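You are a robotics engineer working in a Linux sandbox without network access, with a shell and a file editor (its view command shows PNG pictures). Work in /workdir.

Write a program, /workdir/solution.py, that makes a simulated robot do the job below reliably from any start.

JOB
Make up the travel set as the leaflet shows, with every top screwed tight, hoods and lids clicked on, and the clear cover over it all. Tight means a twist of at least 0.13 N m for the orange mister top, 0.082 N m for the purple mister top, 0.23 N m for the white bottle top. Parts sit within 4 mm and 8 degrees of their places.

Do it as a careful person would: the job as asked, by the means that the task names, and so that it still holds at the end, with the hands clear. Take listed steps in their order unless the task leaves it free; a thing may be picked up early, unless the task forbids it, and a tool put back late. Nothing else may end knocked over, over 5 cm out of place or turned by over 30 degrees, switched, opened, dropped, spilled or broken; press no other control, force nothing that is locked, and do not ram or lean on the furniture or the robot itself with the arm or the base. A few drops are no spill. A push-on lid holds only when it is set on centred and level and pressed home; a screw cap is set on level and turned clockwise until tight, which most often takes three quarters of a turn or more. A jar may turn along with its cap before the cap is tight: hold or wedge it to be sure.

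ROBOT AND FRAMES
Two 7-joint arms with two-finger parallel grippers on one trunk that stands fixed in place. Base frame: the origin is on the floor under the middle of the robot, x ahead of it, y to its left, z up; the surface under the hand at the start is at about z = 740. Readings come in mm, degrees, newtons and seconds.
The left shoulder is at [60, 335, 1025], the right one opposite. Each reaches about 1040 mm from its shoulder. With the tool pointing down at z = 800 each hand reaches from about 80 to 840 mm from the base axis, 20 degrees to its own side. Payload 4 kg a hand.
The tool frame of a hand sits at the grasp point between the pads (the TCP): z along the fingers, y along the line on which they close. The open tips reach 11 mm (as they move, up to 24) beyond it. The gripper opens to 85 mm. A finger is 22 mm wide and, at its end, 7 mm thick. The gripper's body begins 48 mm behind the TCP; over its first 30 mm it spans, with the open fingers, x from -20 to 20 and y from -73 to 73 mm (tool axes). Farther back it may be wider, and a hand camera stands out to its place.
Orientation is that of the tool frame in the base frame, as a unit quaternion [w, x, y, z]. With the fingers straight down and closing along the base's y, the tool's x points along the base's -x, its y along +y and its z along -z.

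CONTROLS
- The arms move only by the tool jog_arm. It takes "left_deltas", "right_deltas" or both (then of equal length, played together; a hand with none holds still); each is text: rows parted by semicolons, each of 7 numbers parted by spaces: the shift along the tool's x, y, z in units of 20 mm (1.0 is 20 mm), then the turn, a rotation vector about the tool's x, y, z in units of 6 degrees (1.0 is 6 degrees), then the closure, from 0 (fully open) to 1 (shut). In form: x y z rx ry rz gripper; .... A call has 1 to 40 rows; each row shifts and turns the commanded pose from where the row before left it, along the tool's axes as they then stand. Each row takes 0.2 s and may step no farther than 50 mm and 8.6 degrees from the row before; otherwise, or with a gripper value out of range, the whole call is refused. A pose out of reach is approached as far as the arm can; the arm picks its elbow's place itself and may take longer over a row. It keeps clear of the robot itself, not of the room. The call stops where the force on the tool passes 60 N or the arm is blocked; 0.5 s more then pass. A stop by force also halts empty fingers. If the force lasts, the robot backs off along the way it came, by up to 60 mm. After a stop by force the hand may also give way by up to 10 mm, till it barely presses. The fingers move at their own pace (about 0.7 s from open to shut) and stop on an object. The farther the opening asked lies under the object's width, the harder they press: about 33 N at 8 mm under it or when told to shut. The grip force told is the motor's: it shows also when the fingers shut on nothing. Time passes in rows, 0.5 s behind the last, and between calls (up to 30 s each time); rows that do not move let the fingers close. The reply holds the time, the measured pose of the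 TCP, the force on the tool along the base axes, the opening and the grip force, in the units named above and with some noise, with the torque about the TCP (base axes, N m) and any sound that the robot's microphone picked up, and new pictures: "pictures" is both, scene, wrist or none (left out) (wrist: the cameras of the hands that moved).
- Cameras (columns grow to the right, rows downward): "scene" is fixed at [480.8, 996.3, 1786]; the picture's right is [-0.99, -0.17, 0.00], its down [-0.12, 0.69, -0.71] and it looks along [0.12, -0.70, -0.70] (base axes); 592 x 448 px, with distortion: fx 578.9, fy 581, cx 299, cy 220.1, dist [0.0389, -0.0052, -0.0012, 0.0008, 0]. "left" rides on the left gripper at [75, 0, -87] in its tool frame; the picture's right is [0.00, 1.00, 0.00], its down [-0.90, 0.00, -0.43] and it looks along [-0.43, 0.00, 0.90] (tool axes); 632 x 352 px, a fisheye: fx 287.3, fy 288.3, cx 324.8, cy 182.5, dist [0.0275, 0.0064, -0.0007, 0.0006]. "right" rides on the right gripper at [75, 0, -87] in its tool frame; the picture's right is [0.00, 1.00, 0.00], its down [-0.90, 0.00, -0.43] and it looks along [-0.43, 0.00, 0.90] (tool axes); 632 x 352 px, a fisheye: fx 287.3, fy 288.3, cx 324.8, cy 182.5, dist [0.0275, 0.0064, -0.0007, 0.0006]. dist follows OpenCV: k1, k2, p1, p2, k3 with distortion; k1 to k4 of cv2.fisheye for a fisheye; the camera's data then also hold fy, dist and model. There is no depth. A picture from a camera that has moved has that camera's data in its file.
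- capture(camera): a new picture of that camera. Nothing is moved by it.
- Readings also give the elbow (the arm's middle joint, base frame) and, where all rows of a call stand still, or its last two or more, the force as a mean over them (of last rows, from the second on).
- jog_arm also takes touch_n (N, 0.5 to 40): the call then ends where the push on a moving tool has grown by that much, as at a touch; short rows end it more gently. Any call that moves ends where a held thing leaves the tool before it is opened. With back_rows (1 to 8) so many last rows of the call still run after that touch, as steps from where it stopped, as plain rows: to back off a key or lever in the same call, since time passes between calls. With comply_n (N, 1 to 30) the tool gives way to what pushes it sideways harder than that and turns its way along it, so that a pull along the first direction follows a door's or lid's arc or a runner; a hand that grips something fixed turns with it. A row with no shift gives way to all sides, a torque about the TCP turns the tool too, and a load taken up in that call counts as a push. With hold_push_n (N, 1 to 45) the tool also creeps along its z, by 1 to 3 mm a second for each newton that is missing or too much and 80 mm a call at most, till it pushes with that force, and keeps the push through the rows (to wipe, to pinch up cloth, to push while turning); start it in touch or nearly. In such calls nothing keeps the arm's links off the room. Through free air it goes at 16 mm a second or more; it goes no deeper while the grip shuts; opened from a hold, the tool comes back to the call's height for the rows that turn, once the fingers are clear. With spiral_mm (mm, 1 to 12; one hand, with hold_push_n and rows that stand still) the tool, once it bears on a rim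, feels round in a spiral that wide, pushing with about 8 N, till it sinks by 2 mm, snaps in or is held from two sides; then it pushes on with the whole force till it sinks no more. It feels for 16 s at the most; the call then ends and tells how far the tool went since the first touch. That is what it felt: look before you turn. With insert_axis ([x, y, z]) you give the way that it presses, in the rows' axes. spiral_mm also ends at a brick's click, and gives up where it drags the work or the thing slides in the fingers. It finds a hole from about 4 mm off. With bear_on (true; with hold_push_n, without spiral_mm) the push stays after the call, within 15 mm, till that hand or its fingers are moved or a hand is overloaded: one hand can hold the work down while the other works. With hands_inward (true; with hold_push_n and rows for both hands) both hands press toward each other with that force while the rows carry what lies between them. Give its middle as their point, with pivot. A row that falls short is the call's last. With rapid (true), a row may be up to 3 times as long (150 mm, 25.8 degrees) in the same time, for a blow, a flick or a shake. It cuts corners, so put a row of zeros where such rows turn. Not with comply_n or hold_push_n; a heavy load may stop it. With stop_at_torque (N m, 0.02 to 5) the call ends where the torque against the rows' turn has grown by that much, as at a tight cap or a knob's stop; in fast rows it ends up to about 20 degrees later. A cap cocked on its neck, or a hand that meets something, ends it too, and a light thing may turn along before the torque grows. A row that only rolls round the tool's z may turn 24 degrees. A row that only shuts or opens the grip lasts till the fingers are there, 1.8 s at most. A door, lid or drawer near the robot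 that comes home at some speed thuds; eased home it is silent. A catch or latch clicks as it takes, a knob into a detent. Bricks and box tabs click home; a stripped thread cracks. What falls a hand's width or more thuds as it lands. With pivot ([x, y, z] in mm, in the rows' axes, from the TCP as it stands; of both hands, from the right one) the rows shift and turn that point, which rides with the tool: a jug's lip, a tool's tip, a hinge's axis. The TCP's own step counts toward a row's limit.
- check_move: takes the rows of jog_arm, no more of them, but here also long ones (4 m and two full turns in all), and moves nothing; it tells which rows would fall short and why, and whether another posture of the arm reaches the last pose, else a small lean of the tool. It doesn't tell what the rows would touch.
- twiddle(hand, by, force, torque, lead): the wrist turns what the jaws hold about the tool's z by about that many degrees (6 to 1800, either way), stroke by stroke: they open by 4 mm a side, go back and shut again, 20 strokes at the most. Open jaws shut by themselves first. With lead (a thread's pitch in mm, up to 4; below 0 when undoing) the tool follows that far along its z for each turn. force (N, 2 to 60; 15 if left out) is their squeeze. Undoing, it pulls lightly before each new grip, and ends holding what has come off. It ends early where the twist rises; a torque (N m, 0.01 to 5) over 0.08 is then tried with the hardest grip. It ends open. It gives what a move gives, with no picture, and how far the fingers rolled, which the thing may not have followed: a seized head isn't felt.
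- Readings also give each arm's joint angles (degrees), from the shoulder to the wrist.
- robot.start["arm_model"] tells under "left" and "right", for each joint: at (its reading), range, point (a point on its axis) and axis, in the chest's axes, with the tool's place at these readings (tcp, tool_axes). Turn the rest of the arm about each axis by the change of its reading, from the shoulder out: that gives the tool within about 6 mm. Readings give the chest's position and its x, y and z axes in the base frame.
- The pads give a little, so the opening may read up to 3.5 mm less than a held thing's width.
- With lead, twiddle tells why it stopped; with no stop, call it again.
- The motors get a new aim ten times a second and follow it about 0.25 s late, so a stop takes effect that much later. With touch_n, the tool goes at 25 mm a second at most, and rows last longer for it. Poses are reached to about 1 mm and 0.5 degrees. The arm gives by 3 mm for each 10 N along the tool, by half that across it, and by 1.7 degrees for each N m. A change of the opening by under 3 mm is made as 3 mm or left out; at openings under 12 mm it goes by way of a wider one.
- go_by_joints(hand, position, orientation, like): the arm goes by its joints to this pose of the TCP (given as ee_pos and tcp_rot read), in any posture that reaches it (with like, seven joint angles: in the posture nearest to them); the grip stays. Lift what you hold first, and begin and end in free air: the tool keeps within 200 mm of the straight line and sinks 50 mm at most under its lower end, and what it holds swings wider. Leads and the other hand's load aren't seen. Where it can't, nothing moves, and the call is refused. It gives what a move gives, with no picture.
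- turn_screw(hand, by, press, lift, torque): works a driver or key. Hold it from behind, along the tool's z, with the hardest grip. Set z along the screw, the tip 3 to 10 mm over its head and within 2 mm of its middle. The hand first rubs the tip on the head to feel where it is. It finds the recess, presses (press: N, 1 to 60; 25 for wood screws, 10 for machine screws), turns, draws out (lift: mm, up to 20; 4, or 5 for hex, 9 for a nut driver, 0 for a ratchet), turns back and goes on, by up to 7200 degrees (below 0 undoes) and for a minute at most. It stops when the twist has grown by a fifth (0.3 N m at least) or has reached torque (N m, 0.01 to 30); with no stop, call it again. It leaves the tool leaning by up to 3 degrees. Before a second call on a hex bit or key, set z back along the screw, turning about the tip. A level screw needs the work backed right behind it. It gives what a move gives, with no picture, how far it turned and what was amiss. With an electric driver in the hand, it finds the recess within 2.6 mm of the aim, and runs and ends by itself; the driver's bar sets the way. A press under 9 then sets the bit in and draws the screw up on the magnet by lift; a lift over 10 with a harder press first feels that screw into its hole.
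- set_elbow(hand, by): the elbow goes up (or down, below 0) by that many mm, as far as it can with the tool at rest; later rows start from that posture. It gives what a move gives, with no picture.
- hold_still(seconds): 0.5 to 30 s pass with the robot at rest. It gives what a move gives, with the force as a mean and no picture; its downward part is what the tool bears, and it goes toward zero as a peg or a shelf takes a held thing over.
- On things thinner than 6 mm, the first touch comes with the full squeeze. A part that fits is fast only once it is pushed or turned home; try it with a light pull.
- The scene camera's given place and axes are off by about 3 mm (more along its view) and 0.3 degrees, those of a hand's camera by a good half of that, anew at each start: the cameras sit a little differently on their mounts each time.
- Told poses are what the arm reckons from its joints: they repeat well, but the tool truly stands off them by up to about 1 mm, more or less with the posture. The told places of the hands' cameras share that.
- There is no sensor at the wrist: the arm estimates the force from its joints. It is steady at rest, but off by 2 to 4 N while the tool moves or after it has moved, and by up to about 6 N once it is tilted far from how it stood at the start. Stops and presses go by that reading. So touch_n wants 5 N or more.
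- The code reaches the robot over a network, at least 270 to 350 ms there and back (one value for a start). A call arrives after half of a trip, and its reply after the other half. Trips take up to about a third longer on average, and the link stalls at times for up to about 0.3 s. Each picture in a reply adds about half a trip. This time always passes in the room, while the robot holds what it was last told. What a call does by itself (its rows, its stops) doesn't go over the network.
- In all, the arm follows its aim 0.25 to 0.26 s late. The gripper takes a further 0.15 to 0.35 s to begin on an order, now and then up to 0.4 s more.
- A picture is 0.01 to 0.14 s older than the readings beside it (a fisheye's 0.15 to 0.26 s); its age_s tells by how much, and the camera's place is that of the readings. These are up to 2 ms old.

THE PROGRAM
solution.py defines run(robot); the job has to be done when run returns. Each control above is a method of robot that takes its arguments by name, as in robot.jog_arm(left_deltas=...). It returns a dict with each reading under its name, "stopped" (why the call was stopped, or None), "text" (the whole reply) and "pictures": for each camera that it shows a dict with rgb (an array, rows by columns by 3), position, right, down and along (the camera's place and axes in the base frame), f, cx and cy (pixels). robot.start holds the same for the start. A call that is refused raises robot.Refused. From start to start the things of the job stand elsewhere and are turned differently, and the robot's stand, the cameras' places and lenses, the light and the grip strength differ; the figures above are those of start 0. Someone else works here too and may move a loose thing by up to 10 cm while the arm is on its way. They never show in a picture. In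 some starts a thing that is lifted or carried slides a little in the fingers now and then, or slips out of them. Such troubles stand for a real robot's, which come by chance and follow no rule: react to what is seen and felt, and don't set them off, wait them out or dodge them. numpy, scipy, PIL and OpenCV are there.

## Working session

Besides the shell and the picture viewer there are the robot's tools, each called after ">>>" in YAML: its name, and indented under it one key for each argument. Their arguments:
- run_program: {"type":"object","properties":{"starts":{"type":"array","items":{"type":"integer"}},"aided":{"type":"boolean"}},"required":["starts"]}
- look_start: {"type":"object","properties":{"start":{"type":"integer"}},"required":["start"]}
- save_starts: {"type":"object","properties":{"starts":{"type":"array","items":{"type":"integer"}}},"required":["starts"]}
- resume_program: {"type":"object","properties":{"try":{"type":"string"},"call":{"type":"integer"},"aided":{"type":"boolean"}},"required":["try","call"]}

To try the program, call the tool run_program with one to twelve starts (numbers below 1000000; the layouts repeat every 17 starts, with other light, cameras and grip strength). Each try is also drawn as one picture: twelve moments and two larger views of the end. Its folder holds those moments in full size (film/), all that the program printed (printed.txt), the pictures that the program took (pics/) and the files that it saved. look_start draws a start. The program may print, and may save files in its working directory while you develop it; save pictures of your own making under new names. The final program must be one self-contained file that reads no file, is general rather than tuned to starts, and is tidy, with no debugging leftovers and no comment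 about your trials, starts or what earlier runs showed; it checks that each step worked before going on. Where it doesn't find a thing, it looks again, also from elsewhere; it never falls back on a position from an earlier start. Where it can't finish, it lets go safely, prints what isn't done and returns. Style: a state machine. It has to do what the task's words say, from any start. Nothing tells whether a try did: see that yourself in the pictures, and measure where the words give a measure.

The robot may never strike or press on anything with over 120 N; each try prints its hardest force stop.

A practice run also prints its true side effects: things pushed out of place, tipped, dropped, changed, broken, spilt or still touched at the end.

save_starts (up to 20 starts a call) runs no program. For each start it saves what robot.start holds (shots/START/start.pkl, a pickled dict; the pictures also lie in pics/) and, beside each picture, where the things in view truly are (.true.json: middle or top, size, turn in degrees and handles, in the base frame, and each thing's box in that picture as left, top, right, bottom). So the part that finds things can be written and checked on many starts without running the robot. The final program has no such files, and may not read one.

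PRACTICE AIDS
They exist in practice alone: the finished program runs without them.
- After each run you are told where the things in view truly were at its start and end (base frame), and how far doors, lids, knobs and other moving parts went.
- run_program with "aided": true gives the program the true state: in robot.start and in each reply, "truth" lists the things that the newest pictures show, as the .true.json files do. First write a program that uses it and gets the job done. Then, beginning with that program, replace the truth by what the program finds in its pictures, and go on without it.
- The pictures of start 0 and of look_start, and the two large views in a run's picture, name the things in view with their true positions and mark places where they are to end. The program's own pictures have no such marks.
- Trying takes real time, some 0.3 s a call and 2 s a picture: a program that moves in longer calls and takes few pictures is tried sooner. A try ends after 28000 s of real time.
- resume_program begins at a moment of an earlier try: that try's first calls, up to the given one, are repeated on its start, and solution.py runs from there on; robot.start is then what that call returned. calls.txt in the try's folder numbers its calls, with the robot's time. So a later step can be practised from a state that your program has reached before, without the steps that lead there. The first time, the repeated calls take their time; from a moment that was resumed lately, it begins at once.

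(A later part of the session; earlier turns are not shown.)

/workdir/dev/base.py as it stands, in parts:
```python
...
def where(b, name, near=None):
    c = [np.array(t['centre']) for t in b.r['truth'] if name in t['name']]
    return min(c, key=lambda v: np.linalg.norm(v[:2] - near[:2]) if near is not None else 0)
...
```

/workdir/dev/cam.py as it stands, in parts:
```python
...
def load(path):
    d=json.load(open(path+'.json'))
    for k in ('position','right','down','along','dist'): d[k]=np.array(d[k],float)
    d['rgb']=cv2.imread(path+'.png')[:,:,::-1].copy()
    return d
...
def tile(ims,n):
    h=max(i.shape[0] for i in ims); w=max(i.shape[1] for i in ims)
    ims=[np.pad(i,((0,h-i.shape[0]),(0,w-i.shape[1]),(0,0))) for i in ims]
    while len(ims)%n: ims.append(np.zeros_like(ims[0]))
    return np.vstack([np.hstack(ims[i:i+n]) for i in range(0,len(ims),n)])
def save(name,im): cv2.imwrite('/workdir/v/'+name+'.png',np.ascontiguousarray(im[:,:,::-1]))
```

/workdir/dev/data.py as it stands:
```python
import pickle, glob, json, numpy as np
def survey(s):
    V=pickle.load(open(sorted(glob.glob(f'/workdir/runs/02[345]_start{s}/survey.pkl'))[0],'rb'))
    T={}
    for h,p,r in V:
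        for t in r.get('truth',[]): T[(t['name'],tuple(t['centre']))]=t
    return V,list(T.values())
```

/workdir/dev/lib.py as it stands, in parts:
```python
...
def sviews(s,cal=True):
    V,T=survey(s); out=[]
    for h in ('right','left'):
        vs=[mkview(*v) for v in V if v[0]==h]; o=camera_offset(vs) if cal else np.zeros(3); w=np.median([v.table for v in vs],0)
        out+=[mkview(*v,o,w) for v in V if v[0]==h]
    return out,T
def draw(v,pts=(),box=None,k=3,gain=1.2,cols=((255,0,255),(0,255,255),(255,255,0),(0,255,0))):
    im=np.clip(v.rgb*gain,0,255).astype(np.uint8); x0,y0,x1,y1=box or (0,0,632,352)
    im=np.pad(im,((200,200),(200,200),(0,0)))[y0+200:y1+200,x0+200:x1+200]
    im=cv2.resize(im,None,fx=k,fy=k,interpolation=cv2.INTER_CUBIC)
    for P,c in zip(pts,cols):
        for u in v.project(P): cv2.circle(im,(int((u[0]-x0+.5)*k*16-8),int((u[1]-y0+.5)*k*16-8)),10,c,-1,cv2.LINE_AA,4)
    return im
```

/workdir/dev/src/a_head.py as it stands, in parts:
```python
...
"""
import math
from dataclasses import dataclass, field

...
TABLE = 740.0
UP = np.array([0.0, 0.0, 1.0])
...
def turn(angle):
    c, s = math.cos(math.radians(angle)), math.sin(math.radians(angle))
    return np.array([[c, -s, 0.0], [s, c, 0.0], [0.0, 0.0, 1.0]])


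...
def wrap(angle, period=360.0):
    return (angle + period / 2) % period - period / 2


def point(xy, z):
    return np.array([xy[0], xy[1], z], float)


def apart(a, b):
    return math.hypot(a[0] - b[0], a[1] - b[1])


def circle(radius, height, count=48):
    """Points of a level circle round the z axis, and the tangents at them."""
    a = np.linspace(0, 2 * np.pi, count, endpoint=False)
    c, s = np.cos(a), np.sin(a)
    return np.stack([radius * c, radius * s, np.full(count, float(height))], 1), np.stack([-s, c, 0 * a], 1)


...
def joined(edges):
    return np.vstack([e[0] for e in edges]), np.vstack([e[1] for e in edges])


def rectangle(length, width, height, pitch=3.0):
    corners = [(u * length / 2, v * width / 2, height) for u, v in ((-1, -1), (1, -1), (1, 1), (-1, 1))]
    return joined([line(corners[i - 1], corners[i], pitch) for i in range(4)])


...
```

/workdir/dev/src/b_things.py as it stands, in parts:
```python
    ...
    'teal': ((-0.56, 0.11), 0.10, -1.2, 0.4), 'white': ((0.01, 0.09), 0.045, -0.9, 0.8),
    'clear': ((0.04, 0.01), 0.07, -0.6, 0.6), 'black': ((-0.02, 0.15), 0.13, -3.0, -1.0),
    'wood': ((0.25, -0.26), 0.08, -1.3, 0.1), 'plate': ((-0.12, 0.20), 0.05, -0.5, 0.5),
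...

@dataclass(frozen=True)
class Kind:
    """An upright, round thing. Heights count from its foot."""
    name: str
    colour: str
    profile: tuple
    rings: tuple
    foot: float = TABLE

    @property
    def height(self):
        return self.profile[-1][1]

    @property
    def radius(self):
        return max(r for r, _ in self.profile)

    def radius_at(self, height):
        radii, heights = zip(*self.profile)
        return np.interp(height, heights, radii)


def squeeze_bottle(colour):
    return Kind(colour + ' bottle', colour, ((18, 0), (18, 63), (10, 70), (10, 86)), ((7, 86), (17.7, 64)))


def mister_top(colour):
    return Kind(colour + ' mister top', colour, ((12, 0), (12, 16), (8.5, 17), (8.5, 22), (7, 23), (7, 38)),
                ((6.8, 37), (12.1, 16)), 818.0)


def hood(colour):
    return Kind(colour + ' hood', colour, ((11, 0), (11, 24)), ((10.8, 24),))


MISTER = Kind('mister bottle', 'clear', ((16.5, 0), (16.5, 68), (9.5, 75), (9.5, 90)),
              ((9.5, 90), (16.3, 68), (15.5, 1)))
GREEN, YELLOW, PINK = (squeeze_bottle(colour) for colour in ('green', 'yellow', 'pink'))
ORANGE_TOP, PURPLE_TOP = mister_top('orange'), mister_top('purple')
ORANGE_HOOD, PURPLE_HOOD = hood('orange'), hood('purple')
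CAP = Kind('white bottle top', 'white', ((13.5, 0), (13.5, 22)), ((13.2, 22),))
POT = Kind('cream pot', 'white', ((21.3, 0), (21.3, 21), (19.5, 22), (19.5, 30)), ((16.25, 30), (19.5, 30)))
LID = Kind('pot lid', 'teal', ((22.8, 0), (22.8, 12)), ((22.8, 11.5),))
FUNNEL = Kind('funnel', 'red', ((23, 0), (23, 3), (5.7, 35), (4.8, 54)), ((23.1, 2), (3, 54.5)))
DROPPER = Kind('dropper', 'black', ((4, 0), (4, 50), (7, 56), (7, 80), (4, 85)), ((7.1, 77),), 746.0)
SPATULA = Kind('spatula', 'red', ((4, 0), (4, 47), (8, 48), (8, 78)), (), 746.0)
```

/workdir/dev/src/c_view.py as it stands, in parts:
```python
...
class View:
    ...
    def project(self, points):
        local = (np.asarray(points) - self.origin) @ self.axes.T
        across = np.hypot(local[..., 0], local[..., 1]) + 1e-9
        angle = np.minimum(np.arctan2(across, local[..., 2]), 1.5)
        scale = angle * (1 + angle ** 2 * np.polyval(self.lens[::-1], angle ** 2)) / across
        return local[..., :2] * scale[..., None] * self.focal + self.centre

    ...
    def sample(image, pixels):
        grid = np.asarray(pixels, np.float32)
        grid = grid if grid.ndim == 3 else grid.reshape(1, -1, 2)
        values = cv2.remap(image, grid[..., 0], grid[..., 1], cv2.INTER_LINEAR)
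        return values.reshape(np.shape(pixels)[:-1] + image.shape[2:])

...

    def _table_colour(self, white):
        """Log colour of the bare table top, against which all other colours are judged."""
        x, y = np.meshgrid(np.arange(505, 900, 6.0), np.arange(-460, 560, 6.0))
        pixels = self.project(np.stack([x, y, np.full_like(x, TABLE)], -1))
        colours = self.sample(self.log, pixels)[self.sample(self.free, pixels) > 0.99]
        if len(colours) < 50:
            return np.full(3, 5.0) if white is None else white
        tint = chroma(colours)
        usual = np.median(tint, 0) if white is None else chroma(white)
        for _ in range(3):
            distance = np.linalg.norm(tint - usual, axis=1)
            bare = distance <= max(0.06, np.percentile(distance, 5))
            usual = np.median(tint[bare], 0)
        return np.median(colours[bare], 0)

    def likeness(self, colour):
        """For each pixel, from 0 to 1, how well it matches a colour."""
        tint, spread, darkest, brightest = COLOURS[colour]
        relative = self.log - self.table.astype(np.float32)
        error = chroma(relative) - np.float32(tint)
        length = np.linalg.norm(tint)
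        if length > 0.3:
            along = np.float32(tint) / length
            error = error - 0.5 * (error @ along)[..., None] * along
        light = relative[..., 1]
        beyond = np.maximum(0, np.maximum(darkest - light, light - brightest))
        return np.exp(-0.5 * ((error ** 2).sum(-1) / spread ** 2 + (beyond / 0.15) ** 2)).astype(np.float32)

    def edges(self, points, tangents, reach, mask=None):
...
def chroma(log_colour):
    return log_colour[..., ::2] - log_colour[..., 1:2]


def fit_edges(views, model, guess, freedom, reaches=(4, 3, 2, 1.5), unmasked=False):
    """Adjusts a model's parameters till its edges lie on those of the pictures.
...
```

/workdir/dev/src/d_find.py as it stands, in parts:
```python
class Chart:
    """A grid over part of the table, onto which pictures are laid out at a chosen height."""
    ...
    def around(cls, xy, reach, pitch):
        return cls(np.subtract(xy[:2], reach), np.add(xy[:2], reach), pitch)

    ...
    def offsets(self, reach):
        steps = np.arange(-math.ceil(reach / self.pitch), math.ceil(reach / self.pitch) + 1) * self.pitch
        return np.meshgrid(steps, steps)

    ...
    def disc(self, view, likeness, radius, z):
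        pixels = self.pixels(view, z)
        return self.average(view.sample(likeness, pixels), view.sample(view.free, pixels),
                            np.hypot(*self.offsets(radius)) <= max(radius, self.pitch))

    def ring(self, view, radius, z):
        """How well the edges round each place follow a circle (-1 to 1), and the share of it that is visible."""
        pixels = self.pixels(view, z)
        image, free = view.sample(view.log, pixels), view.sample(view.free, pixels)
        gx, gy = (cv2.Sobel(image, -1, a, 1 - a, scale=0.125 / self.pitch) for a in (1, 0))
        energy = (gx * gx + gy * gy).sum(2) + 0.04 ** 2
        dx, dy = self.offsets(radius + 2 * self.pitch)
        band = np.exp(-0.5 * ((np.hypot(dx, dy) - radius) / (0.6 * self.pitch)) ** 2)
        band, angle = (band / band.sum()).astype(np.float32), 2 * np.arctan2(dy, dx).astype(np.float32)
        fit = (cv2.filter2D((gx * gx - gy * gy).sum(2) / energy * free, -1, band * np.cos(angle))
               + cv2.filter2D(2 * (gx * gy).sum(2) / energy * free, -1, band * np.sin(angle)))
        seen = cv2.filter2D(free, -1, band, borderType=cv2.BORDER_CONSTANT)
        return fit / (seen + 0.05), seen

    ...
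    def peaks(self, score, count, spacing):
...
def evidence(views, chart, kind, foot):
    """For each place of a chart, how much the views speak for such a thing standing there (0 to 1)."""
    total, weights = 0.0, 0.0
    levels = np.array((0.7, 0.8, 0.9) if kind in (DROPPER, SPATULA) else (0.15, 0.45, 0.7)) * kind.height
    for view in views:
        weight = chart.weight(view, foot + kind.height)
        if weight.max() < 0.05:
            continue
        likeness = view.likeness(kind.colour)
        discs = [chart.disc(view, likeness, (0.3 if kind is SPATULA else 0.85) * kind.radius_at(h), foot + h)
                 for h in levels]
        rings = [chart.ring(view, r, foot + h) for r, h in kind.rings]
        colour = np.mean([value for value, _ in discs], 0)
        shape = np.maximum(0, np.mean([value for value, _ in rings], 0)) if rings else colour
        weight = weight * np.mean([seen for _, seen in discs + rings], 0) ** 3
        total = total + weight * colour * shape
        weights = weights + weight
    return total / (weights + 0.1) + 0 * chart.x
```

View /workdir/v/a.png

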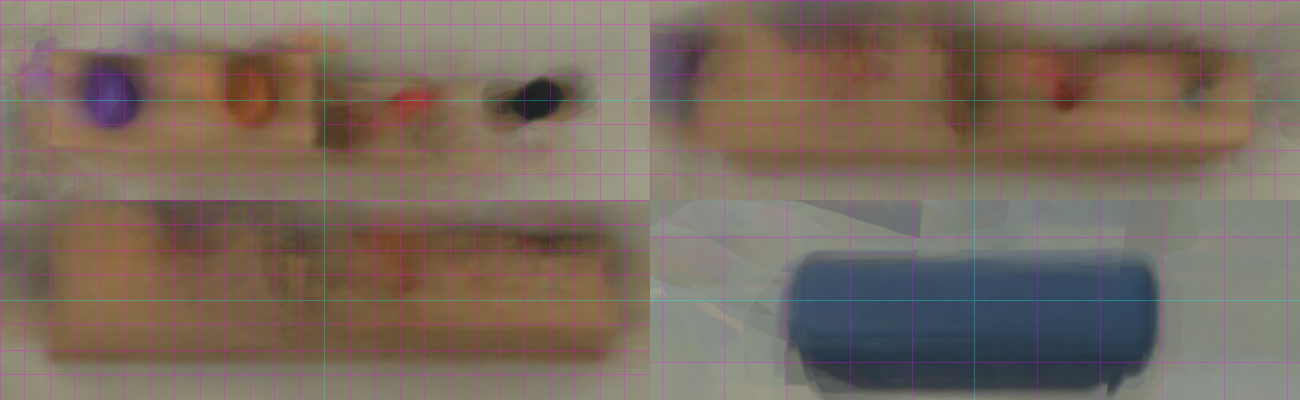

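```bash
cd /workdir/dev/src; python3 - <<'E'
s=open('b_things.py').read()
s+='''
@dataclass(frozen=True)
class Fixture:
    """A box-like thing. Its blocks and its marks, of the telling colour, are (from u, to u, width, top z)."""
    name: str
    colour: str
    blocks: tuple
    marks: tuple
    symmetry: float


CASE = Fixture('case', 'plate', ((-156, 156, 136, 770),), ((-151, 151, 126, 770),), 180)
RACK = Fixture('rack', 'wood', ((-112, -3, 40, 818), (-112, 112, 48, 768)),
               ((-110, -4, 38, 816), (-110, 110, 38, 766), (-112, 112, 48, 744)), 360)
COVER = Fixture('cover', 'navy', ((-155, 155, 134, 853), (-30, 30, 15, 872)),
                ((-30, 30, 15, 870), (-30, 30, 15, 860)), 180)

PLATE = 770.0
# The case's wells: place along and across it, radius, and height of the floor.
WELLS = ((-120, 31, 16.7, 748), (-60, 31, 16.7, 748), (0, 31, 18.15, 748), (60, 31, 18.15, 748),
         (120, 31, 18.15, 748), (-112, -31, 21.8, 758), (-46, -31, 21.8, 758), (22, -31, 23.3, 758),
         (80, -31, 3.95, 748), (125, -31, 3.95, 748))
RACK_HOLES = {PURPLE_TOP: -85, ORANGE_TOP: -30, SPATULA: 35, DROPPER: 85}
# In the order in which they are searched for, the plainest first.
LOOSE = {GREEN: 1, YELLOW: 1, PINK: 1, FUNNEL: 1, LID: 2, POT: 2, PURPLE_HOOD: 1, ORANGE_HOOD: 1, CAP: 3, MISTER: 2}


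@dataclass(eq=False)
class Thing:
    kind: object
    xy: np.ndarray
    foot: float = TABLE
    yaw: float = 0.0

    def at(self, u, v=0.0):
        return self.xy + turn(self.yaw)[:2, :2] @ (u, v)

    def hulls(self):
        """Sets of points whose convex hulls cover the thing."""
        if isinstance(self.kind, Fixture):
            return [np.array([point(self.at(u, v), z) for u in np.linspace(a, b, 7) for v in (-w / 2, w / 2)
                              for z in (TABLE, top)]) for a, b, w, top in self.kind.blocks]
        rims = [circle(r, h, 12)[0] + point(self.xy, self.foot) for r, h in self.kind.profile]
        return [np.vstack(pair) for pair in zip(rims, rims[1:])]

    def distance(self, points):
        """How far each of some points is from the thing."""
        if isinstance(self.kind, Fixture):
            local = (points[..., :2] - self.xy) @ turn(self.yaw)[:2, :2]
            gaps = [np.stack([np.abs(local[..., 0] - (a + b) / 2) - (b - a) / 2, np.abs(local[..., 1]) - w / 2,
                              points[..., 2] - top], -1) for a, b, w, top in self.kind.blocks]
        else:
            out = np.linalg.norm(points[..., :2] - self.xy, axis=-1)
            gaps = [np.stack([out - r, points[..., 2] - self.foot - h], -1) for r, h in self.kind.steps()]
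        return np.min([np.linalg.norm(np.maximum(g, 0), axis=-1) + np.minimum(g.max(-1), 0) for g in gaps], 0)

'''
s=s.replace('''        return np.interp(height, heights, radii)
''','''        return np.interp(height, heights, radii)

    def steps(self):
        """A few cylinders (radius, height) that hold the thing."""
        if self is FUNNEL:
            return [(self.radius_at(h), h + 8) for h in (3, 11, 19, 27)] + [(5.7, self.height)]
        return sorted({r: h for r, h in self.profile}.items())
''')
open('b_things.py','w').write(s)
s=open('c_view.py').read()
s=s.replace('''    def _table_colour(''','''    def covered_by(self, things, margin=2):
        mask = np.zeros(self.rgb.shape[:2], np.uint8)
        for hull in (hull for thing in things for hull in thing.hulls()):
            cv2.fillConvexPoly(mask, cv2.convexHull(np.round(self.project(hull)).astype(np.int32)), 1)
        return cv2.dilate(mask, np.ones((2 * margin + 1,) * 2, np.uint8)).astype(np.float32)

    def without(self, things, margin=2):
        """The same view, blind where some things stand."""
        view = copy.copy(self)
        view.free = self.free * (1 - self.covered_by(things, margin))
        return view

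    def _table_colour(''')
open('c_view.py','w').write(s)
s=open('a_head.py').read().replace('import math\n','import copy\nimport math\n'); open('a_head.py','w').write(s)
s=open('d_find.py').read()
s+='''
def find_fixture(views, chart, kind):
    """The likeliest place of a box-like thing, and how well it fits there (0 to 1)."""
    layers = []
    for *_, z in kind.marks:
        total, weights = 0.0, 0.0
        for view in views:
            pixels = chart.pixels(view, z)
            weight = chart.weight(view, z) * view.sample(view.free, pixels)
            total, weights = total + weight * view.sample(view.likeness(kind.colour), pixels), weights + weight
        layers.append((total / (weights + 0.01)).astype(np.float32))
    dx, dy = chart.offsets(max(math.hypot(max(-a, b), w / 2) for a, b, w, _ in kind.marks) + 12)
    best = (-1.0, None, None)
    for yaw in np.arange(-90, kind.symmetry - 90, 3.0):
        u, v = np.tensordot(turn(-yaw)[:2, :2], (dx, dy), 1)
        score = 0.0
        for layer, (a, b, w, _) in zip(layers, kind.marks):
            out = np.maximum(np.abs(u - (a + b) / 2) - (b - a) / 2, np.abs(v) - w / 2)
            inside = np.clip(0.5 - out / chart.pitch, 0, 1)
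            border = np.clip(0.5 - (out - 10) / chart.pitch, 0, 1) - inside
            kernel = inside / inside.sum() - 0.7 * border / border.sum()
            score = score + cv2.filter2D(layer, -1, kernel.astype(np.float32), borderType=cv2.BORDER_CONSTANT)
        (xy, value), = chart.peaks(score / len(layers), 1, 1)
        best = max(best, (value, xy, yaw), key=lambda entry: entry[0])
    return Thing(kind, best[1], TABLE, best[2]), best[0]


def fit_fixture(views, thing, edges, freedom, reaches):
    """Refines the place and yaw of a thing whose edges (points and tangents in its own frame) are given."""
    def model(values, _):
        axes = turn(values[2])
        return edges[0] @ axes.T + point(values, values[3]), edges[1] @ axes.T, 1.0

    values, support = fit_edges(views, model, (*thing.xy, thing.yaw, 0.0), freedom, reaches)
    return Thing(thing.kind, values[:2], thing.foot, values[2]), support


def fit_case(views, case, reaches=(9, 6, 4, 2.5, 1.5)):
    rims = [circle(r, PLATE, int(12 + 1.5 * r)) for _, _, r, _ in WELLS]
    edges = joined([rectangle(302, 126, PLATE, 5)] + [(p + (*well[:2], 0), t) for (p, t), well in zip(rims, WELLS)])
    return fit_fixture(views, case, edges, (8, 8, 4, 1), reaches)


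def fit_round(views, kind, xy, foot, freedom=(3, 3, 0.3, 0.3), reaches=(3, 2, 1.5)):
    """Refines the place of an upright, round thing by its rings. Returns x, y, foot and the support."""
    points, tangents = joined([circle(r, h) for r, h in kind.rings])
    outward = np.cross(tangents, UP)
    levels = np.arange(0.0, kind.height + 0.1, 1.0)

    def model(values, view):
        base = point(values, values[2])
        eye = view.origin - base
        rise = (levels - points[:, 2:]) / (eye[2] - points[:, 2:])
        passing = np.linalg.norm(points[:, None, :2] + rise[..., None] * (eye - points)[:, None, :2], axis=2)
        hidden = (levels > points[:, 2:] + 2.5) & (passing < kind.radius_at(levels) + 0.2)
        return points + values[3] * outward + base, tangents, ~hidden.any(1) | (kind.colour == 'clear')

    values, support = fit_edges(views, model, (*xy, foot, 0.0), freedom, reaches)
    return values[:3], support

'''
open('d_find.py','w').write(s)
E
cd /workdir; cat > /tmp/m.py <<'E'
exec(open('/workdir/dev/lib.py').read())
import time
NAMES={MISTER:'mister bottle',GREEN:'green sq',YELLOW:'yellow sq',PINK:'pink sq',ORANGE_TOP:'orange mister top',PURPLE_TOP:'purple mister top',ORANGE_HOOD:'orange mister hood',PURPLE_HOOD:'purple mister hood',CAP:None,POT:'cream pot',LID:None,FUNNEL:'funnel',DROPPER:'dropper',SPATULA:'spatula'}
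ch=Chart((490,-480),(920,420),2.0); big=Chart((480,-500),(960,600),3.0)
R={k:[] for k in NAMES}; W={}
for s in range(17):
    vs,T=sviews(s); t0=time.time(); g=lambda n:[t for t in T if n in t['name']][-1]
    case,sc=find_fixture(vs,big,CASE); near=[v for v in vs if apart(v.origin,case.xy)<200]
    fits=[fit_case(near,Thing(CASE,case.xy,TABLE,case.yaw+a)) for a in (0,180)]; case,su=max(fits,key=lambda f:f[1])
    vs=[v.without([case]) for v in vs]
    rack,sr=find_fixture(vs,big,RACK); cover,sv=find_fixture(vs,big,COVER)
    p,d=np.array(g('purple mister top')['centre']),np.array(g('dropper')['centre'])
    print(s,'case %.2f'%sc,np.array([f[1] for f in fits]),case.xy-g('travel case')['centre'][:2],'rack %.2f'%sr,rack.xy-(p+d)[:2]/2,wrap(rack.yaw-g('spatula')['yaw']),'cover %.2f'%sv,cover.xy-g('cover')['centre'][:2],wrap(cover.yaw-g('cover')['yaw'],180),'%.1f s'%(time.time()-t0))
    things=[case,rack,cover]
    for k,u in RACK_HOLES.items():
        c=Chart.around(rack.at(u),14,1.5); pk=c.peaks(evidence(vs,c,k,k.foot),2,12); things.append(Thing(k,pk[0][0],k.foot))
        R[k].append((pk[0][1],pk[1][1],apart(pk[0][0],g(NAMES[k])['centre']),*pk[1][0]))
    vs=[v.without(things[1:2]+things[3:]) for v in vs]
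    for k,c in LOOSE.items():
        n=NAMES[k]
        e=evidence(vs,ch,k,k.foot); G=np.stack([ch.x,ch.y,0*ch.x+TABLE+1],-1)
        for t in things: e[t.distance(G)<k.radius-4]=0
        pk=ch.peaks(e,c+1,2*k.radius-2)
        tr=[t['centre'] for t in T if n and n in t['name']]
        err=max([min(apart(p,q) for q in tr) for p,_ in pk[:c]]) if tr else 0
        R[k].append((pk[c-1][1],pk[c][1],err,*pk[c][0])); new=[Thing(k,p) for p,_ in pk[:c]]; things+=new
        vs=[v.without(new) for v in vs]
    W[s]=[(t.kind.name,t.xy,t.foot,t.yaw) for t in things]
pickle.dump(W,open('dev/worlds.pkl','wb'))
for k,r in R.items():
    r=np.array(r); i=np.argmax(r[:,1]/r[:,0]); print('%-18s true min %.2f med %.2f  false max %.2f  worst ratio s%d'%(k.name,r[:,0].min(),np.median(r[:,0]),r[:,1].max(),i),r[i],'err max %.1f'%r[:,2].max())
E
time python3 /tmp/m.py
```

```text
0 case 0.31 [0.32 0.9 ] [ 0.97 -0.09] rack 0.42 [-4.5  6.5] 177.0 cover 0.46 [-2. -2.] -3.0 1.9 s
1 case 0.33 [0.37 0.95] [-0.23 -0.27] rack 0.42 [-6.  2.] -179.0 cover 0.63 [0. 0.] 3.0 1.9 s
2 case 0.35 [0.93 0.35] [ 0.31 -0.63] rack 0.45 [-6.  3.] 178.0 cover 0.63 [ 0. -1.] 2.0 1.9 s
3 case 0.31 [0.85 0.37] [ 1.03 -1.68] rack 0.44 [-12.5   4.5] 174.0 cover 0.41 [ 0. -2.] 7.0 1.9 s
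4 case 0.30 [0.37 0.89] [-0.16 -0.16] rack 0.46 [-13.5   5. ] 176.0 cover 0.55 [ 0. -3.] -5.0 2.0 s
5 case 0.24 [0.38 0.96] [-0.04 -0.15] rack 0.38 [ 0.5 -0.5] 1.0 cover 0.59 [-1.  1.] -2.0 2.1 s
6 case 0.45 [0.92 0.36] [-1.07  0.92] rack 0.43 [-7.  3.] 179.0 cover 0.64 [-4.  0.] -1.0 2.0 s
7 case 0.39 [0.39 0.96] [0.22 0.04] rack 0.40 [-8.5  5. ] 173.0 cover 0.49 [-4.  0.] 1.0 1.9 s
8 case 0.38 [0.81 0.3 ] [ 0.47 -0.37] rack 0.46 [-12.5   7.5] 178.0 cover 0.48 [-2.  0.] 2.0 1.9 s
9 case 0.36 [0.8  0.31] [0.19 0.67] rack 0.37 [-5.5 13. ] 179.0 cover 0.36 [-3.  1.] -2.0 2.0 s
10 case 0.38 [0.9  0.31] [-0.   0.3] rack 0.36 [ 0.5 -1. ] -1.0 cover 0.40 [-2. -1.] -2.0 2.0 s
11 case 0.35 [0.33 0.9 ] [0.5  0.77] rack 0.44 [-3.   0.5] 179.0 cover 0.58 [ 0. -1.] 0.0 2.0 s
12 case 0.38 [0.32 0.92] [0.94 0.82] rack 0.44 [-5.5  2.5] -179.0 cover 0.57 [-2.  1.] 0.0 2.0 s
13 case 0.35 [0.92 0.31] [-0.56  0.45] rack 0.39 [-4.5 11. ] 177.0 cover 0.60 [-1.  0.] -1.0 2.0 s
14 case 0.37 [0.88 0.33] [-0.95 -0.62] rack 0.44 [-15.    5.5] 176.0 cover 0.66 [-1.  0.] 4.0 2.1 s
15 case 0.38 [0.36 0.89] [-0.4  -0.39] rack 0.46 [-2.5 -0.5] 179.0 cover 0.65 [-2. -1.] -3.0 2.1 s
16 case 0.48 [0.79 0.3 ] [ 1.83 -0.68] rack 0.38 [-4. -4.] 176.0 cover 0.65 [-2.  1.] -1.0 2.1 s
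mister bottle      true min 0.11 med 0.15  false max 0.16  worst ratio s4 [   0.12    0.12  116.66  678.   -156.  ] err max 116.7
green bottle       true min 0.39 med 0.50  false max 0.05  worst ratio s12 [  0.46   0.05   2.   640.    52.  ] err max 2.2
yellow bottle      true min 0.32 med 0.43  false max 0.03  worst ratio s7 [   0.43    0.03    1.    584.   -130.  ] err max 2.2
pink bottle        true min 0.36 med 0.45  false max 0.04  worst ratio s16 [  0.44   0.04   0.   540.     2.  ] err max 2.2
orange mister top  true min 0.01 med 0.01  false max 0.17  worst ratio s3 [   0.01    0.01   64.09  762.74 -325.48] err max 73.0
purple mister top  true min 0.00 med 0.00  false max 0.14  worst ratio s16 [   0.      0.    159.83  808.07 -374.15] err max 171.9
orange hood        true min 0.26 med 0.31  false max 0.29  worst ratio s14 [   0.31    0.29    1.41  882.   -222.  ] err max 243.2
purple hood        true min 0.32 med 0.40  false max 0.14  worst ratio s15 [   0.37    0.13    2.    822.   -184.  ] err max 2.2
white bottle top   true min 0.15 med 0.28  false max 0.15  worst ratio s9 [   0.16    0.13    0.    576.   -328.  ] err max 0.0
cream pot          true min 0.24 med 0.32  false max 0.11  worst ratio s9 [   0.24    0.1     1.41  660.   -234.  ] err max 2.8
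pot lid            true min 0.46 med 0.51  false max 0.05  worst ratio s12 [  0.5    0.05   0.   908.    86.  ] err max 0.0
funnel             true min 0.40 med 0.50  false max 0.01  worst ratio s13 [  0.48   0.01   1.   534.   228.  ] err max 2.2
dropper            true min 0.00 med 0.00  false max 0.06  worst ratio s8 [   0.      0.    162.29  833.09 -193.76] err max 180.2
spatula            true min 0.00 med 0.00  false max 0.10  worst ratio s14 [   0.      0.     82.42  829.32 -251.21] err max 88.9
real	2m40.245s
user	2m40.223s
sys	0m0.184s
```

```bash
cd /workdir; python3 - <<'E'
s=open('dev/src/b_things.py').read()
s=s.replace("""((-110, -4, 38, 816), (-110, 110, 38, 766), (-112, 112, 48, 744)), 360)""","""((-110, 110, 38, 766), (-112, 112, 48, 744)))""")
s=s.replace("    symmetry: float\n","").replace("770),), 180)","770),))").replace("860)), 180)","860)))")
open('dev/src/b_things.py','w').write(s)
s=open('dev/src/d_find.py').read()
s=s.replace("np.arange(-90, kind.symmetry - 90, 3.0)","np.arange(-90, 90, 3.0)")
open('dev/src/d_find.py','w').write(s)
E
cat > /tmp/m.py <<'E'
exec(open('/workdir/dev/lib.py').read())
ims=[]
for s in (4,8,13,16,3,11):
    vs,T=sviews(s); M=[t['centre'] for t in T if t['name']=='mister bottle']; c=np.mean(M,0)
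    for v in vs[:4]:
        u=v.project(np.array([*c[:2],800.])).astype(int)
        ims.append(draw(v,[],(u[0]-90,u[1]-55,u[0]+90,u[1]+55),2,1.1))
save('a',tile(ims,4))
E
python3 /tmp/m.py
```

```text
(no output)
```

View /workdir/v/a.png

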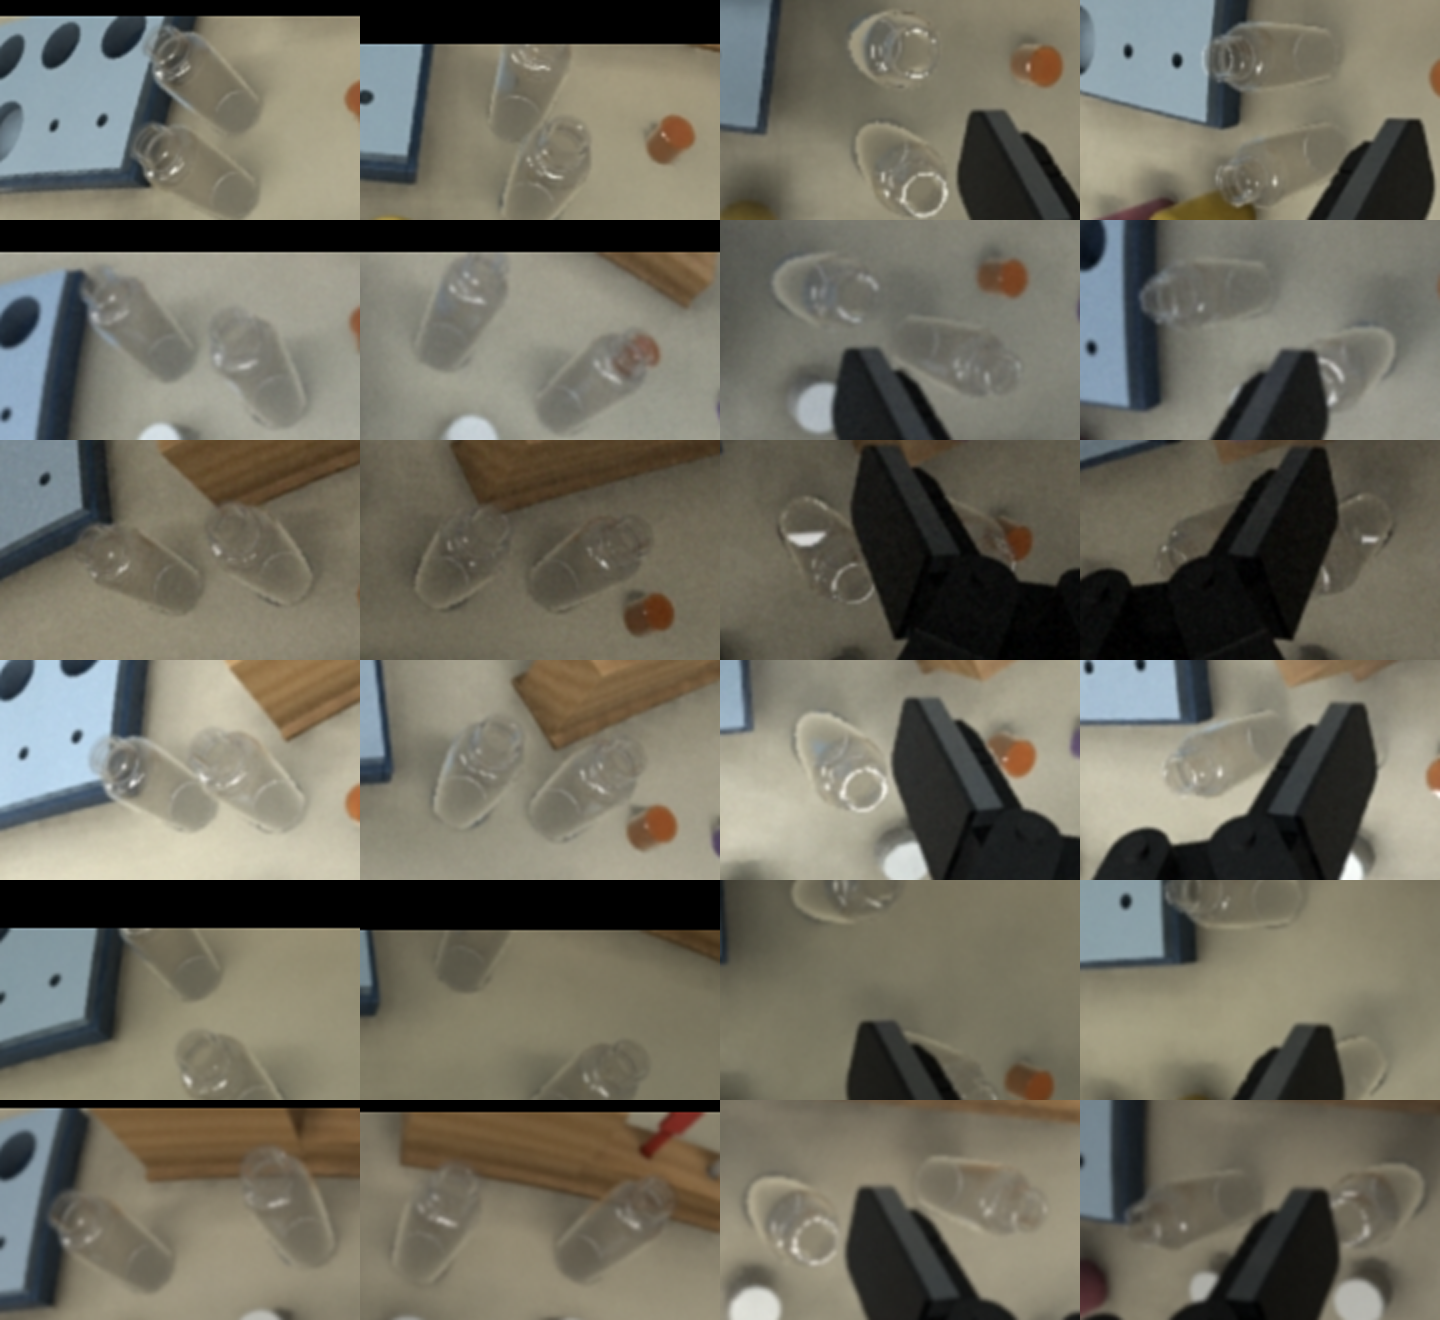

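```bash
cd /workdir; cat > /tmp/prep.py <<'E'
exec(open('/workdir/dev/lib.py').read())
import time
NAMES={MISTER:'mister bottle',GREEN:'green sq',YELLOW:'yellow sq',PINK:'pink sq',ORANGE_TOP:'orange mister top',PURPLE_TOP:'purple mister top',ORANGE_HOOD:'orange mister hood',PURPLE_HOOD:'purple mister hood',CAP:None,POT:'cream pot',LID:None,FUNNEL:'funnel',DROPPER:'dropper',SPATULA:'spatula'}
KINDS={k.name:k for k in list(NAMES)+[CASE,RACK,COVER]}
W=pickle.load(open('dev/worlds.pkl','rb'))
for s in W:
    V,T=survey(s); g=lambda n:[t for t in T if n in t['name']][-1]
    p,d=np.array(g('purple mister top')['centre']),np.array(g('dropper')['centre']); out=[]
    for n,xy,f,y in W[s]:
        k=KINDS[n]
        if k is RACK: xy,y=(p+d)[:2]/2,g('spatula')['yaw']
        elif k is COVER: xy,y=np.array(g('cover')['centre'][:2]),g('cover')['yaw']
        elif k is CASE: y=g('travel case')['yaw']
        elif k is MISTER: continue
        elif k not in (CAP,LID,POT): xy=np.array(g(NAMES[k])['centre'][:2]); y=g(NAMES[k])['yaw']
        out.append((n,xy,f,y))
    out+=[(MISTER.name,np.array(t['centre'][:2]),TABLE,0) for t in T if t['name']=='mister bottle']
    W[s]=out
pickle.dump(W,open('dev/worlds.pkl','wb'))
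E
python3 /tmp/prep.py; cat >> dev/lib.py <<'E'
NAMES={MISTER:'mister bottle',GREEN:'green sq',YELLOW:'yellow sq',PINK:'pink sq',ORANGE_TOP:'orange mister top',PURPLE_TOP:'purple mister top',ORANGE_HOOD:'orange mister hood',PURPLE_HOOD:'purple mister hood',CAP:'white bottle top',POT:'cream pot',LID:'lid',FUNNEL:'funnel',DROPPER:'dropper',SPATULA:'spatula'}
KINDS={k.name:k for k in list(NAMES)+[CASE,RACK,COVER]}
def world(s): return [Thing(KINDS[n],np.array(xy,float),f,y) for n,xy,f,y in pickle.load(open('/workdir/dev/worlds.pkl','rb'))[s]]
E
cat > /tmp/m.py <<'E'
exec(open('/workdir/dev/lib.py').read())
ch=Chart((500,-460),(900,0),1.5)
def ring(view,radius,z,eps):
    self=ch; pixels = self.pixels(view, z)
    image, free = view.sample(view.log, pixels), view.sample(view.free, pixels)
    gx, gy = (cv2.Sobel(image.mean(2), -1, a, 1 - a, scale=0.125 / self.pitch) for a in (1, 0))
    energy = (gx * gx + gy * gy) + eps ** 2
    dx, dy = self.offsets(radius + 2 * self.pitch)
    band = np.exp(-0.5 * ((np.hypot(dx, dy) - radius) / (0.6 * self.pitch)) ** 2)
    band, angle = (band / band.sum()).astype(np.float32), 2 * np.arctan2(dy, dx).astype(np.float32)
    fit = (cv2.filter2D((gx * gx - gy * gy) / energy * free, -1, band * np.cos(angle)) + cv2.filter2D(2 * (gx * gy) / energy * free, -1, band * np.sin(angle)))
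    seen = cv2.filter2D(free, -1, band, borderType=cv2.BORDER_CONSTANT)
    return fit / (seen + 0.05), seen
from collections import defaultdict
R=defaultdict(list)
for s in range(17):
    vs,T=sviews(s); Wd=world(s); M=[t for t in Wd if t.kind is MISTER]; others=[t for t in Wd if t.kind not in (MISTER,COVER)]
    vs=[v.without(others,3) for v in vs[:4]]; G=np.stack([ch.x,ch.y,0*ch.x+TABLE+1],-1); ban=np.min([t.distance(G) for t in others],0)<12
    F=defaultdict(lambda:[0,0])
    def add(n,val,seen,w): F[n][0]=F[n][0]+val*seen**2*w; F[n][1]=F[n][1]+seen**2*w
    for v in vs:
        w=ch.weight(v,800)
        for eps in (.004,.008,.016):
            for r,h in ((9,90),(16,68),(16,35),(15,1)): add(('ring',eps),*ring(v,r,TABLE+h,eps),w)
        g=v.log.mean(2); hp=np.abs(cv2.GaussianBlur(g,(0,0),.7)-cv2.GaussianBlur(g,(0,0),2.5)); tex=(hp/(hp+.015)).astype(np.float32)
        a=chroma(v.log-v.table)[...,0].astype(np.float32); a=cv2.GaussianBlur(a,(0,0),1.5); m=v.free*(np.abs(a)<.12); bg=cv2.GaussianBlur(a*m,(0,0),20)/(cv2.GaussianBlur(m,(0,0),20)+1e-3); red=np.clip((a-bg)/.03,-1,1).astype(np.float32)
        for r,h in ((10,88),(16,68),(16,35),(16,3)):
            add('tex',*ch.disc(v,tex,r,TABLE+h),w); add('red',*ch.disc(v,red,r*.8,TABLE+h),w)
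    E={n:a/(b+.4) for n,(a,b) in F.items()}
    for eps in (.004,.008,.016):
        E['rt',eps]=E['ring',eps]*E['tex']; E['rr',eps]=E['ring',eps]*np.maximum(E['red'],0); E['rtr',eps]=E['ring',eps]*np.maximum(E['red'],0)*E['tex']
    for n,e in E.items():
        e=np.where(ban,0,e); near=[np.hypot(ch.x-m.xy[0],ch.y-m.xy[1]) for m in M]
        R[n].append((min(e[d<4].max() for d in near),e[np.minimum(*near)>31].max()))
for n,r in R.items():
    r=np.array(r); print(n,'true min %.3f med %.3f false max %.3f ratio'%(r[:,0].min(),np.median(r[:,0]),r[:,1].max()),np.sort(r[:,0]/r[:,1])[[0,1,2,8]],np.argmin(r[:,0]/r[:,1]))
E
time python3 /tmp/m.py
```

```text
('ring', 0.004) true min 0.293 med 0.334 false max 0.494 ratio [0.68 0.71 0.72 0.97] 5
('ring', 0.008) true min 0.277 med 0.315 false max 0.415 ratio [0.76 0.8  0.8  1.18] 5
('ring', 0.016) true min 0.218 med 0.270 false max 0.331 ratio [0.85 0.94 0.97 1.38] 6
tex true min 0.415 med 0.458 false max 0.612 ratio [0.81 0.81 0.9  1.15] 9
red true min -0.114 med 0.011 false max 0.505 ratio [-0.33 -0.24 -0.23  0.02] 4
('rt', 0.004) true min 0.121 med 0.153 false max 0.165 ratio [1.16 1.22 1.29 2.02] 9
('rr', 0.004) true min 0.000 med 0.003 false max 0.125 ratio [0.   0.   0.   0.02] 1
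('rtr', 0.004) true min 0.000 med 0.002 false max 0.022 ratio [0.   0.   0.   0.07] 1
('rt', 0.008) true min 0.114 med 0.144 false max 0.158 ratio [1.17 1.25 1.28 2.24] 9
('rr', 0.008) true min 0.000 med 0.003 false max 0.104 ratio [0.   0.   0.   0.03] 1
('rtr', 0.008) true min 0.000 med 0.002 false max 0.019 ratio [0.   0.   0.   0.08] 1
('rt', 0.016) true min 0.089 med 0.123 false max 0.140 ratio [1.17 1.29 1.36 2.74] 9
('rr', 0.016) true min 0.000 med 0.003 false max 0.090 ratio [0.   0.   0.   0.03] 1
('rtr', 0.016) true min 0.000 med 0.001 false max 0.016 ratio [0.   0.   0.   0.08] 1
real	0m37.416s
user	0m35.651s
sys	0m0.350s
```

```bash
cd /workdir; python3 - <<'E'
s=open('dev/src/c_view.py').read()
s=s.replace('''        return np.exp(-0.5 * ((error ** 2).sum(-1) / spread ** 2 + (beyond / 0.15) ** 2)).astype(np.float32)
''','''        match = np.exp(-0.5 * ((error ** 2).sum(-1) / spread ** 2 + (beyond / 0.15) ** 2))
        if colour == 'clear':
            glints = np.abs(cv2.GaussianBlur(light, (0, 0), 0.7) - cv2.GaussianBlur(light, (0, 0), 2.5))
            match = match * 1.6 * glints / (glints + 0.015)
        return match.astype(np.float32)
''')
open('dev/src/c_view.py','w').write(s)
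s=open('dev/src/d_find.py').read()
s=s.replace("def ring(self, view, radius, z):","def ring(self, view, radius, z, faintest):").replace("+ 0.04 ** 2","+ faintest ** 2")
s=s.replace("chart.ring(view, r, foot + h) for r, h in kind.rings]","chart.ring(view, r, foot + h, 0.022 if kind is MISTER else 0.04) for r, h in kind.rings]")
s=s.replace("(0.15, 0.45, 0.7)) * kind.height","(0.15, 0.45, 0.7)) * kind.height")
open('dev/src/d_find.py','w').write(s)
s=open('dev/src/b_things.py').read()
s=s.replace("'clear': ((0.04, 0.01), 0.07, -0.6, 0.6)","'clear': ((0.02, 0.0), 0.06, -0.7, 0.8)").replace("((9.5, 90), (16.3, 68), (15.5, 1)))","((9.2, 90), (16.3, 68), (16.3, 35), (15.5, 1)))")
open('dev/src/b_things.py','w').write(s)
E
cat > /tmp/m.py <<'E'
exec(open('/workdir/dev/lib.py').read())
ch=Chart((500,-460),(900,420),1.5)
for s in range(17):
    vs,T=sviews(s); Wd=world(s); M=[t for t in Wd if t.kind is MISTER]; others=[t for t in Wd if t.kind not in (MISTER,)]
    vs=[v.without(others,3) for v in vs]; G=np.stack([ch.x,ch.y,0*ch.x+TABLE+1],-1); ban=np.min([t.distance(G) for t in others],0)<12
    e=np.where(ban,0,evidence(vs,ch,MISTER,TABLE))
    print(s,[(p.astype(int).tolist(),round(v,2),round(min(apart(p,m.xy) for m in M))) for p,v in ch.peaks(e,4,31)])
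E
time python3 /tmp/m.py
```

```text
0 [([633, -172], 0.21, 2), ([641, -236], 0.19, 0), ([534, -346], 0.1, 152), ([501, -97], 0.08, 151)]
1 [([615, -244], 0.21, 1), ([644, -160], 0.18, 1), ([536, -82], 0.12, 133), ([501, -76], 0.07, 166)]
2 [([629, -253], 0.2, 1), ([611, -185], 0.19, 0), ([536, -88], 0.08, 123), ([533, -344], 0.07, 132)]
3 [([617, -233], 0.2, 0), ([710, -188], 0.18, 3), ([627, 44], 0.07, 244), ([540, -80], 0.07, 171)]
4 [([624, -160], 0.21, 1), ([678, -155], 0.18, 2), ([534, -85], 0.09, 117), ([533, -346], 0.06, 208)]
5 [([611, -109], 0.19, 1), ([651, -229], 0.18, 1), ([533, -347], 0.12, 168), ([531, 131], 0.08, 253)]
6 [([656, -185], 0.16, 2), ([641, -247], 0.16, 2), ([528, -85], 0.13, 162), ([536, 144], 0.05, 350)]
7 [([609, -157], 0.22, 0), ([627, -221], 0.17, 2), ([531, 150], 0.08, 317), ([698, -121], 0.06, 96)]
8 [([641, -253], 0.18, 1), ([674, -182], 0.14, 0), ([534, -347], 0.08, 142), ([536, -80], 0.06, 171)]
9 [([615, -244], 0.23, 1), ([647, -170], 0.2, 1), ([549, -70], 0.13, 139), ([575, -323], 0.09, 89)]
10 [([632, -254], 0.23, 0), ([624, -175], 0.2, 2), ([549, 68], 0.1, 255), ([567, -65], 0.08, 124)]
11 [([684, -260], 0.19, 3), ([675, -158], 0.19, 2), ([578, -85], 0.08, 123), ([741, -122], 0.07, 75)]
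12 [([743, -137], 0.28, 2), ([606, -211], 0.21, 0), ([578, -344], 0.07, 136), ([698, -304], 0.06, 131)]
13 [([644, -241], 0.18, 1), ([641, -173], 0.17, 1), ([549, -83], 0.11, 129), ([576, -347], 0.1, 126)]
14 [([722, -251], 0.22, 1), ([650, -172], 0.2, 1), ([578, -88], 0.08, 109), ([576, 92], 0.08, 273)]
15 [([638, -259], 0.25, 1), ([618, -187], 0.19, 3), ([663, -278], 0.08, 33), ([539, -293], 0.07, 105)]
16 [([659, -161], 0.2, 0), ([654, -217], 0.17, 1), ([576, -343], 0.1, 149), ([546, -52], 0.09, 157)]
real	0m46.009s
user	0m45.757s
sys	0m0.738s
```

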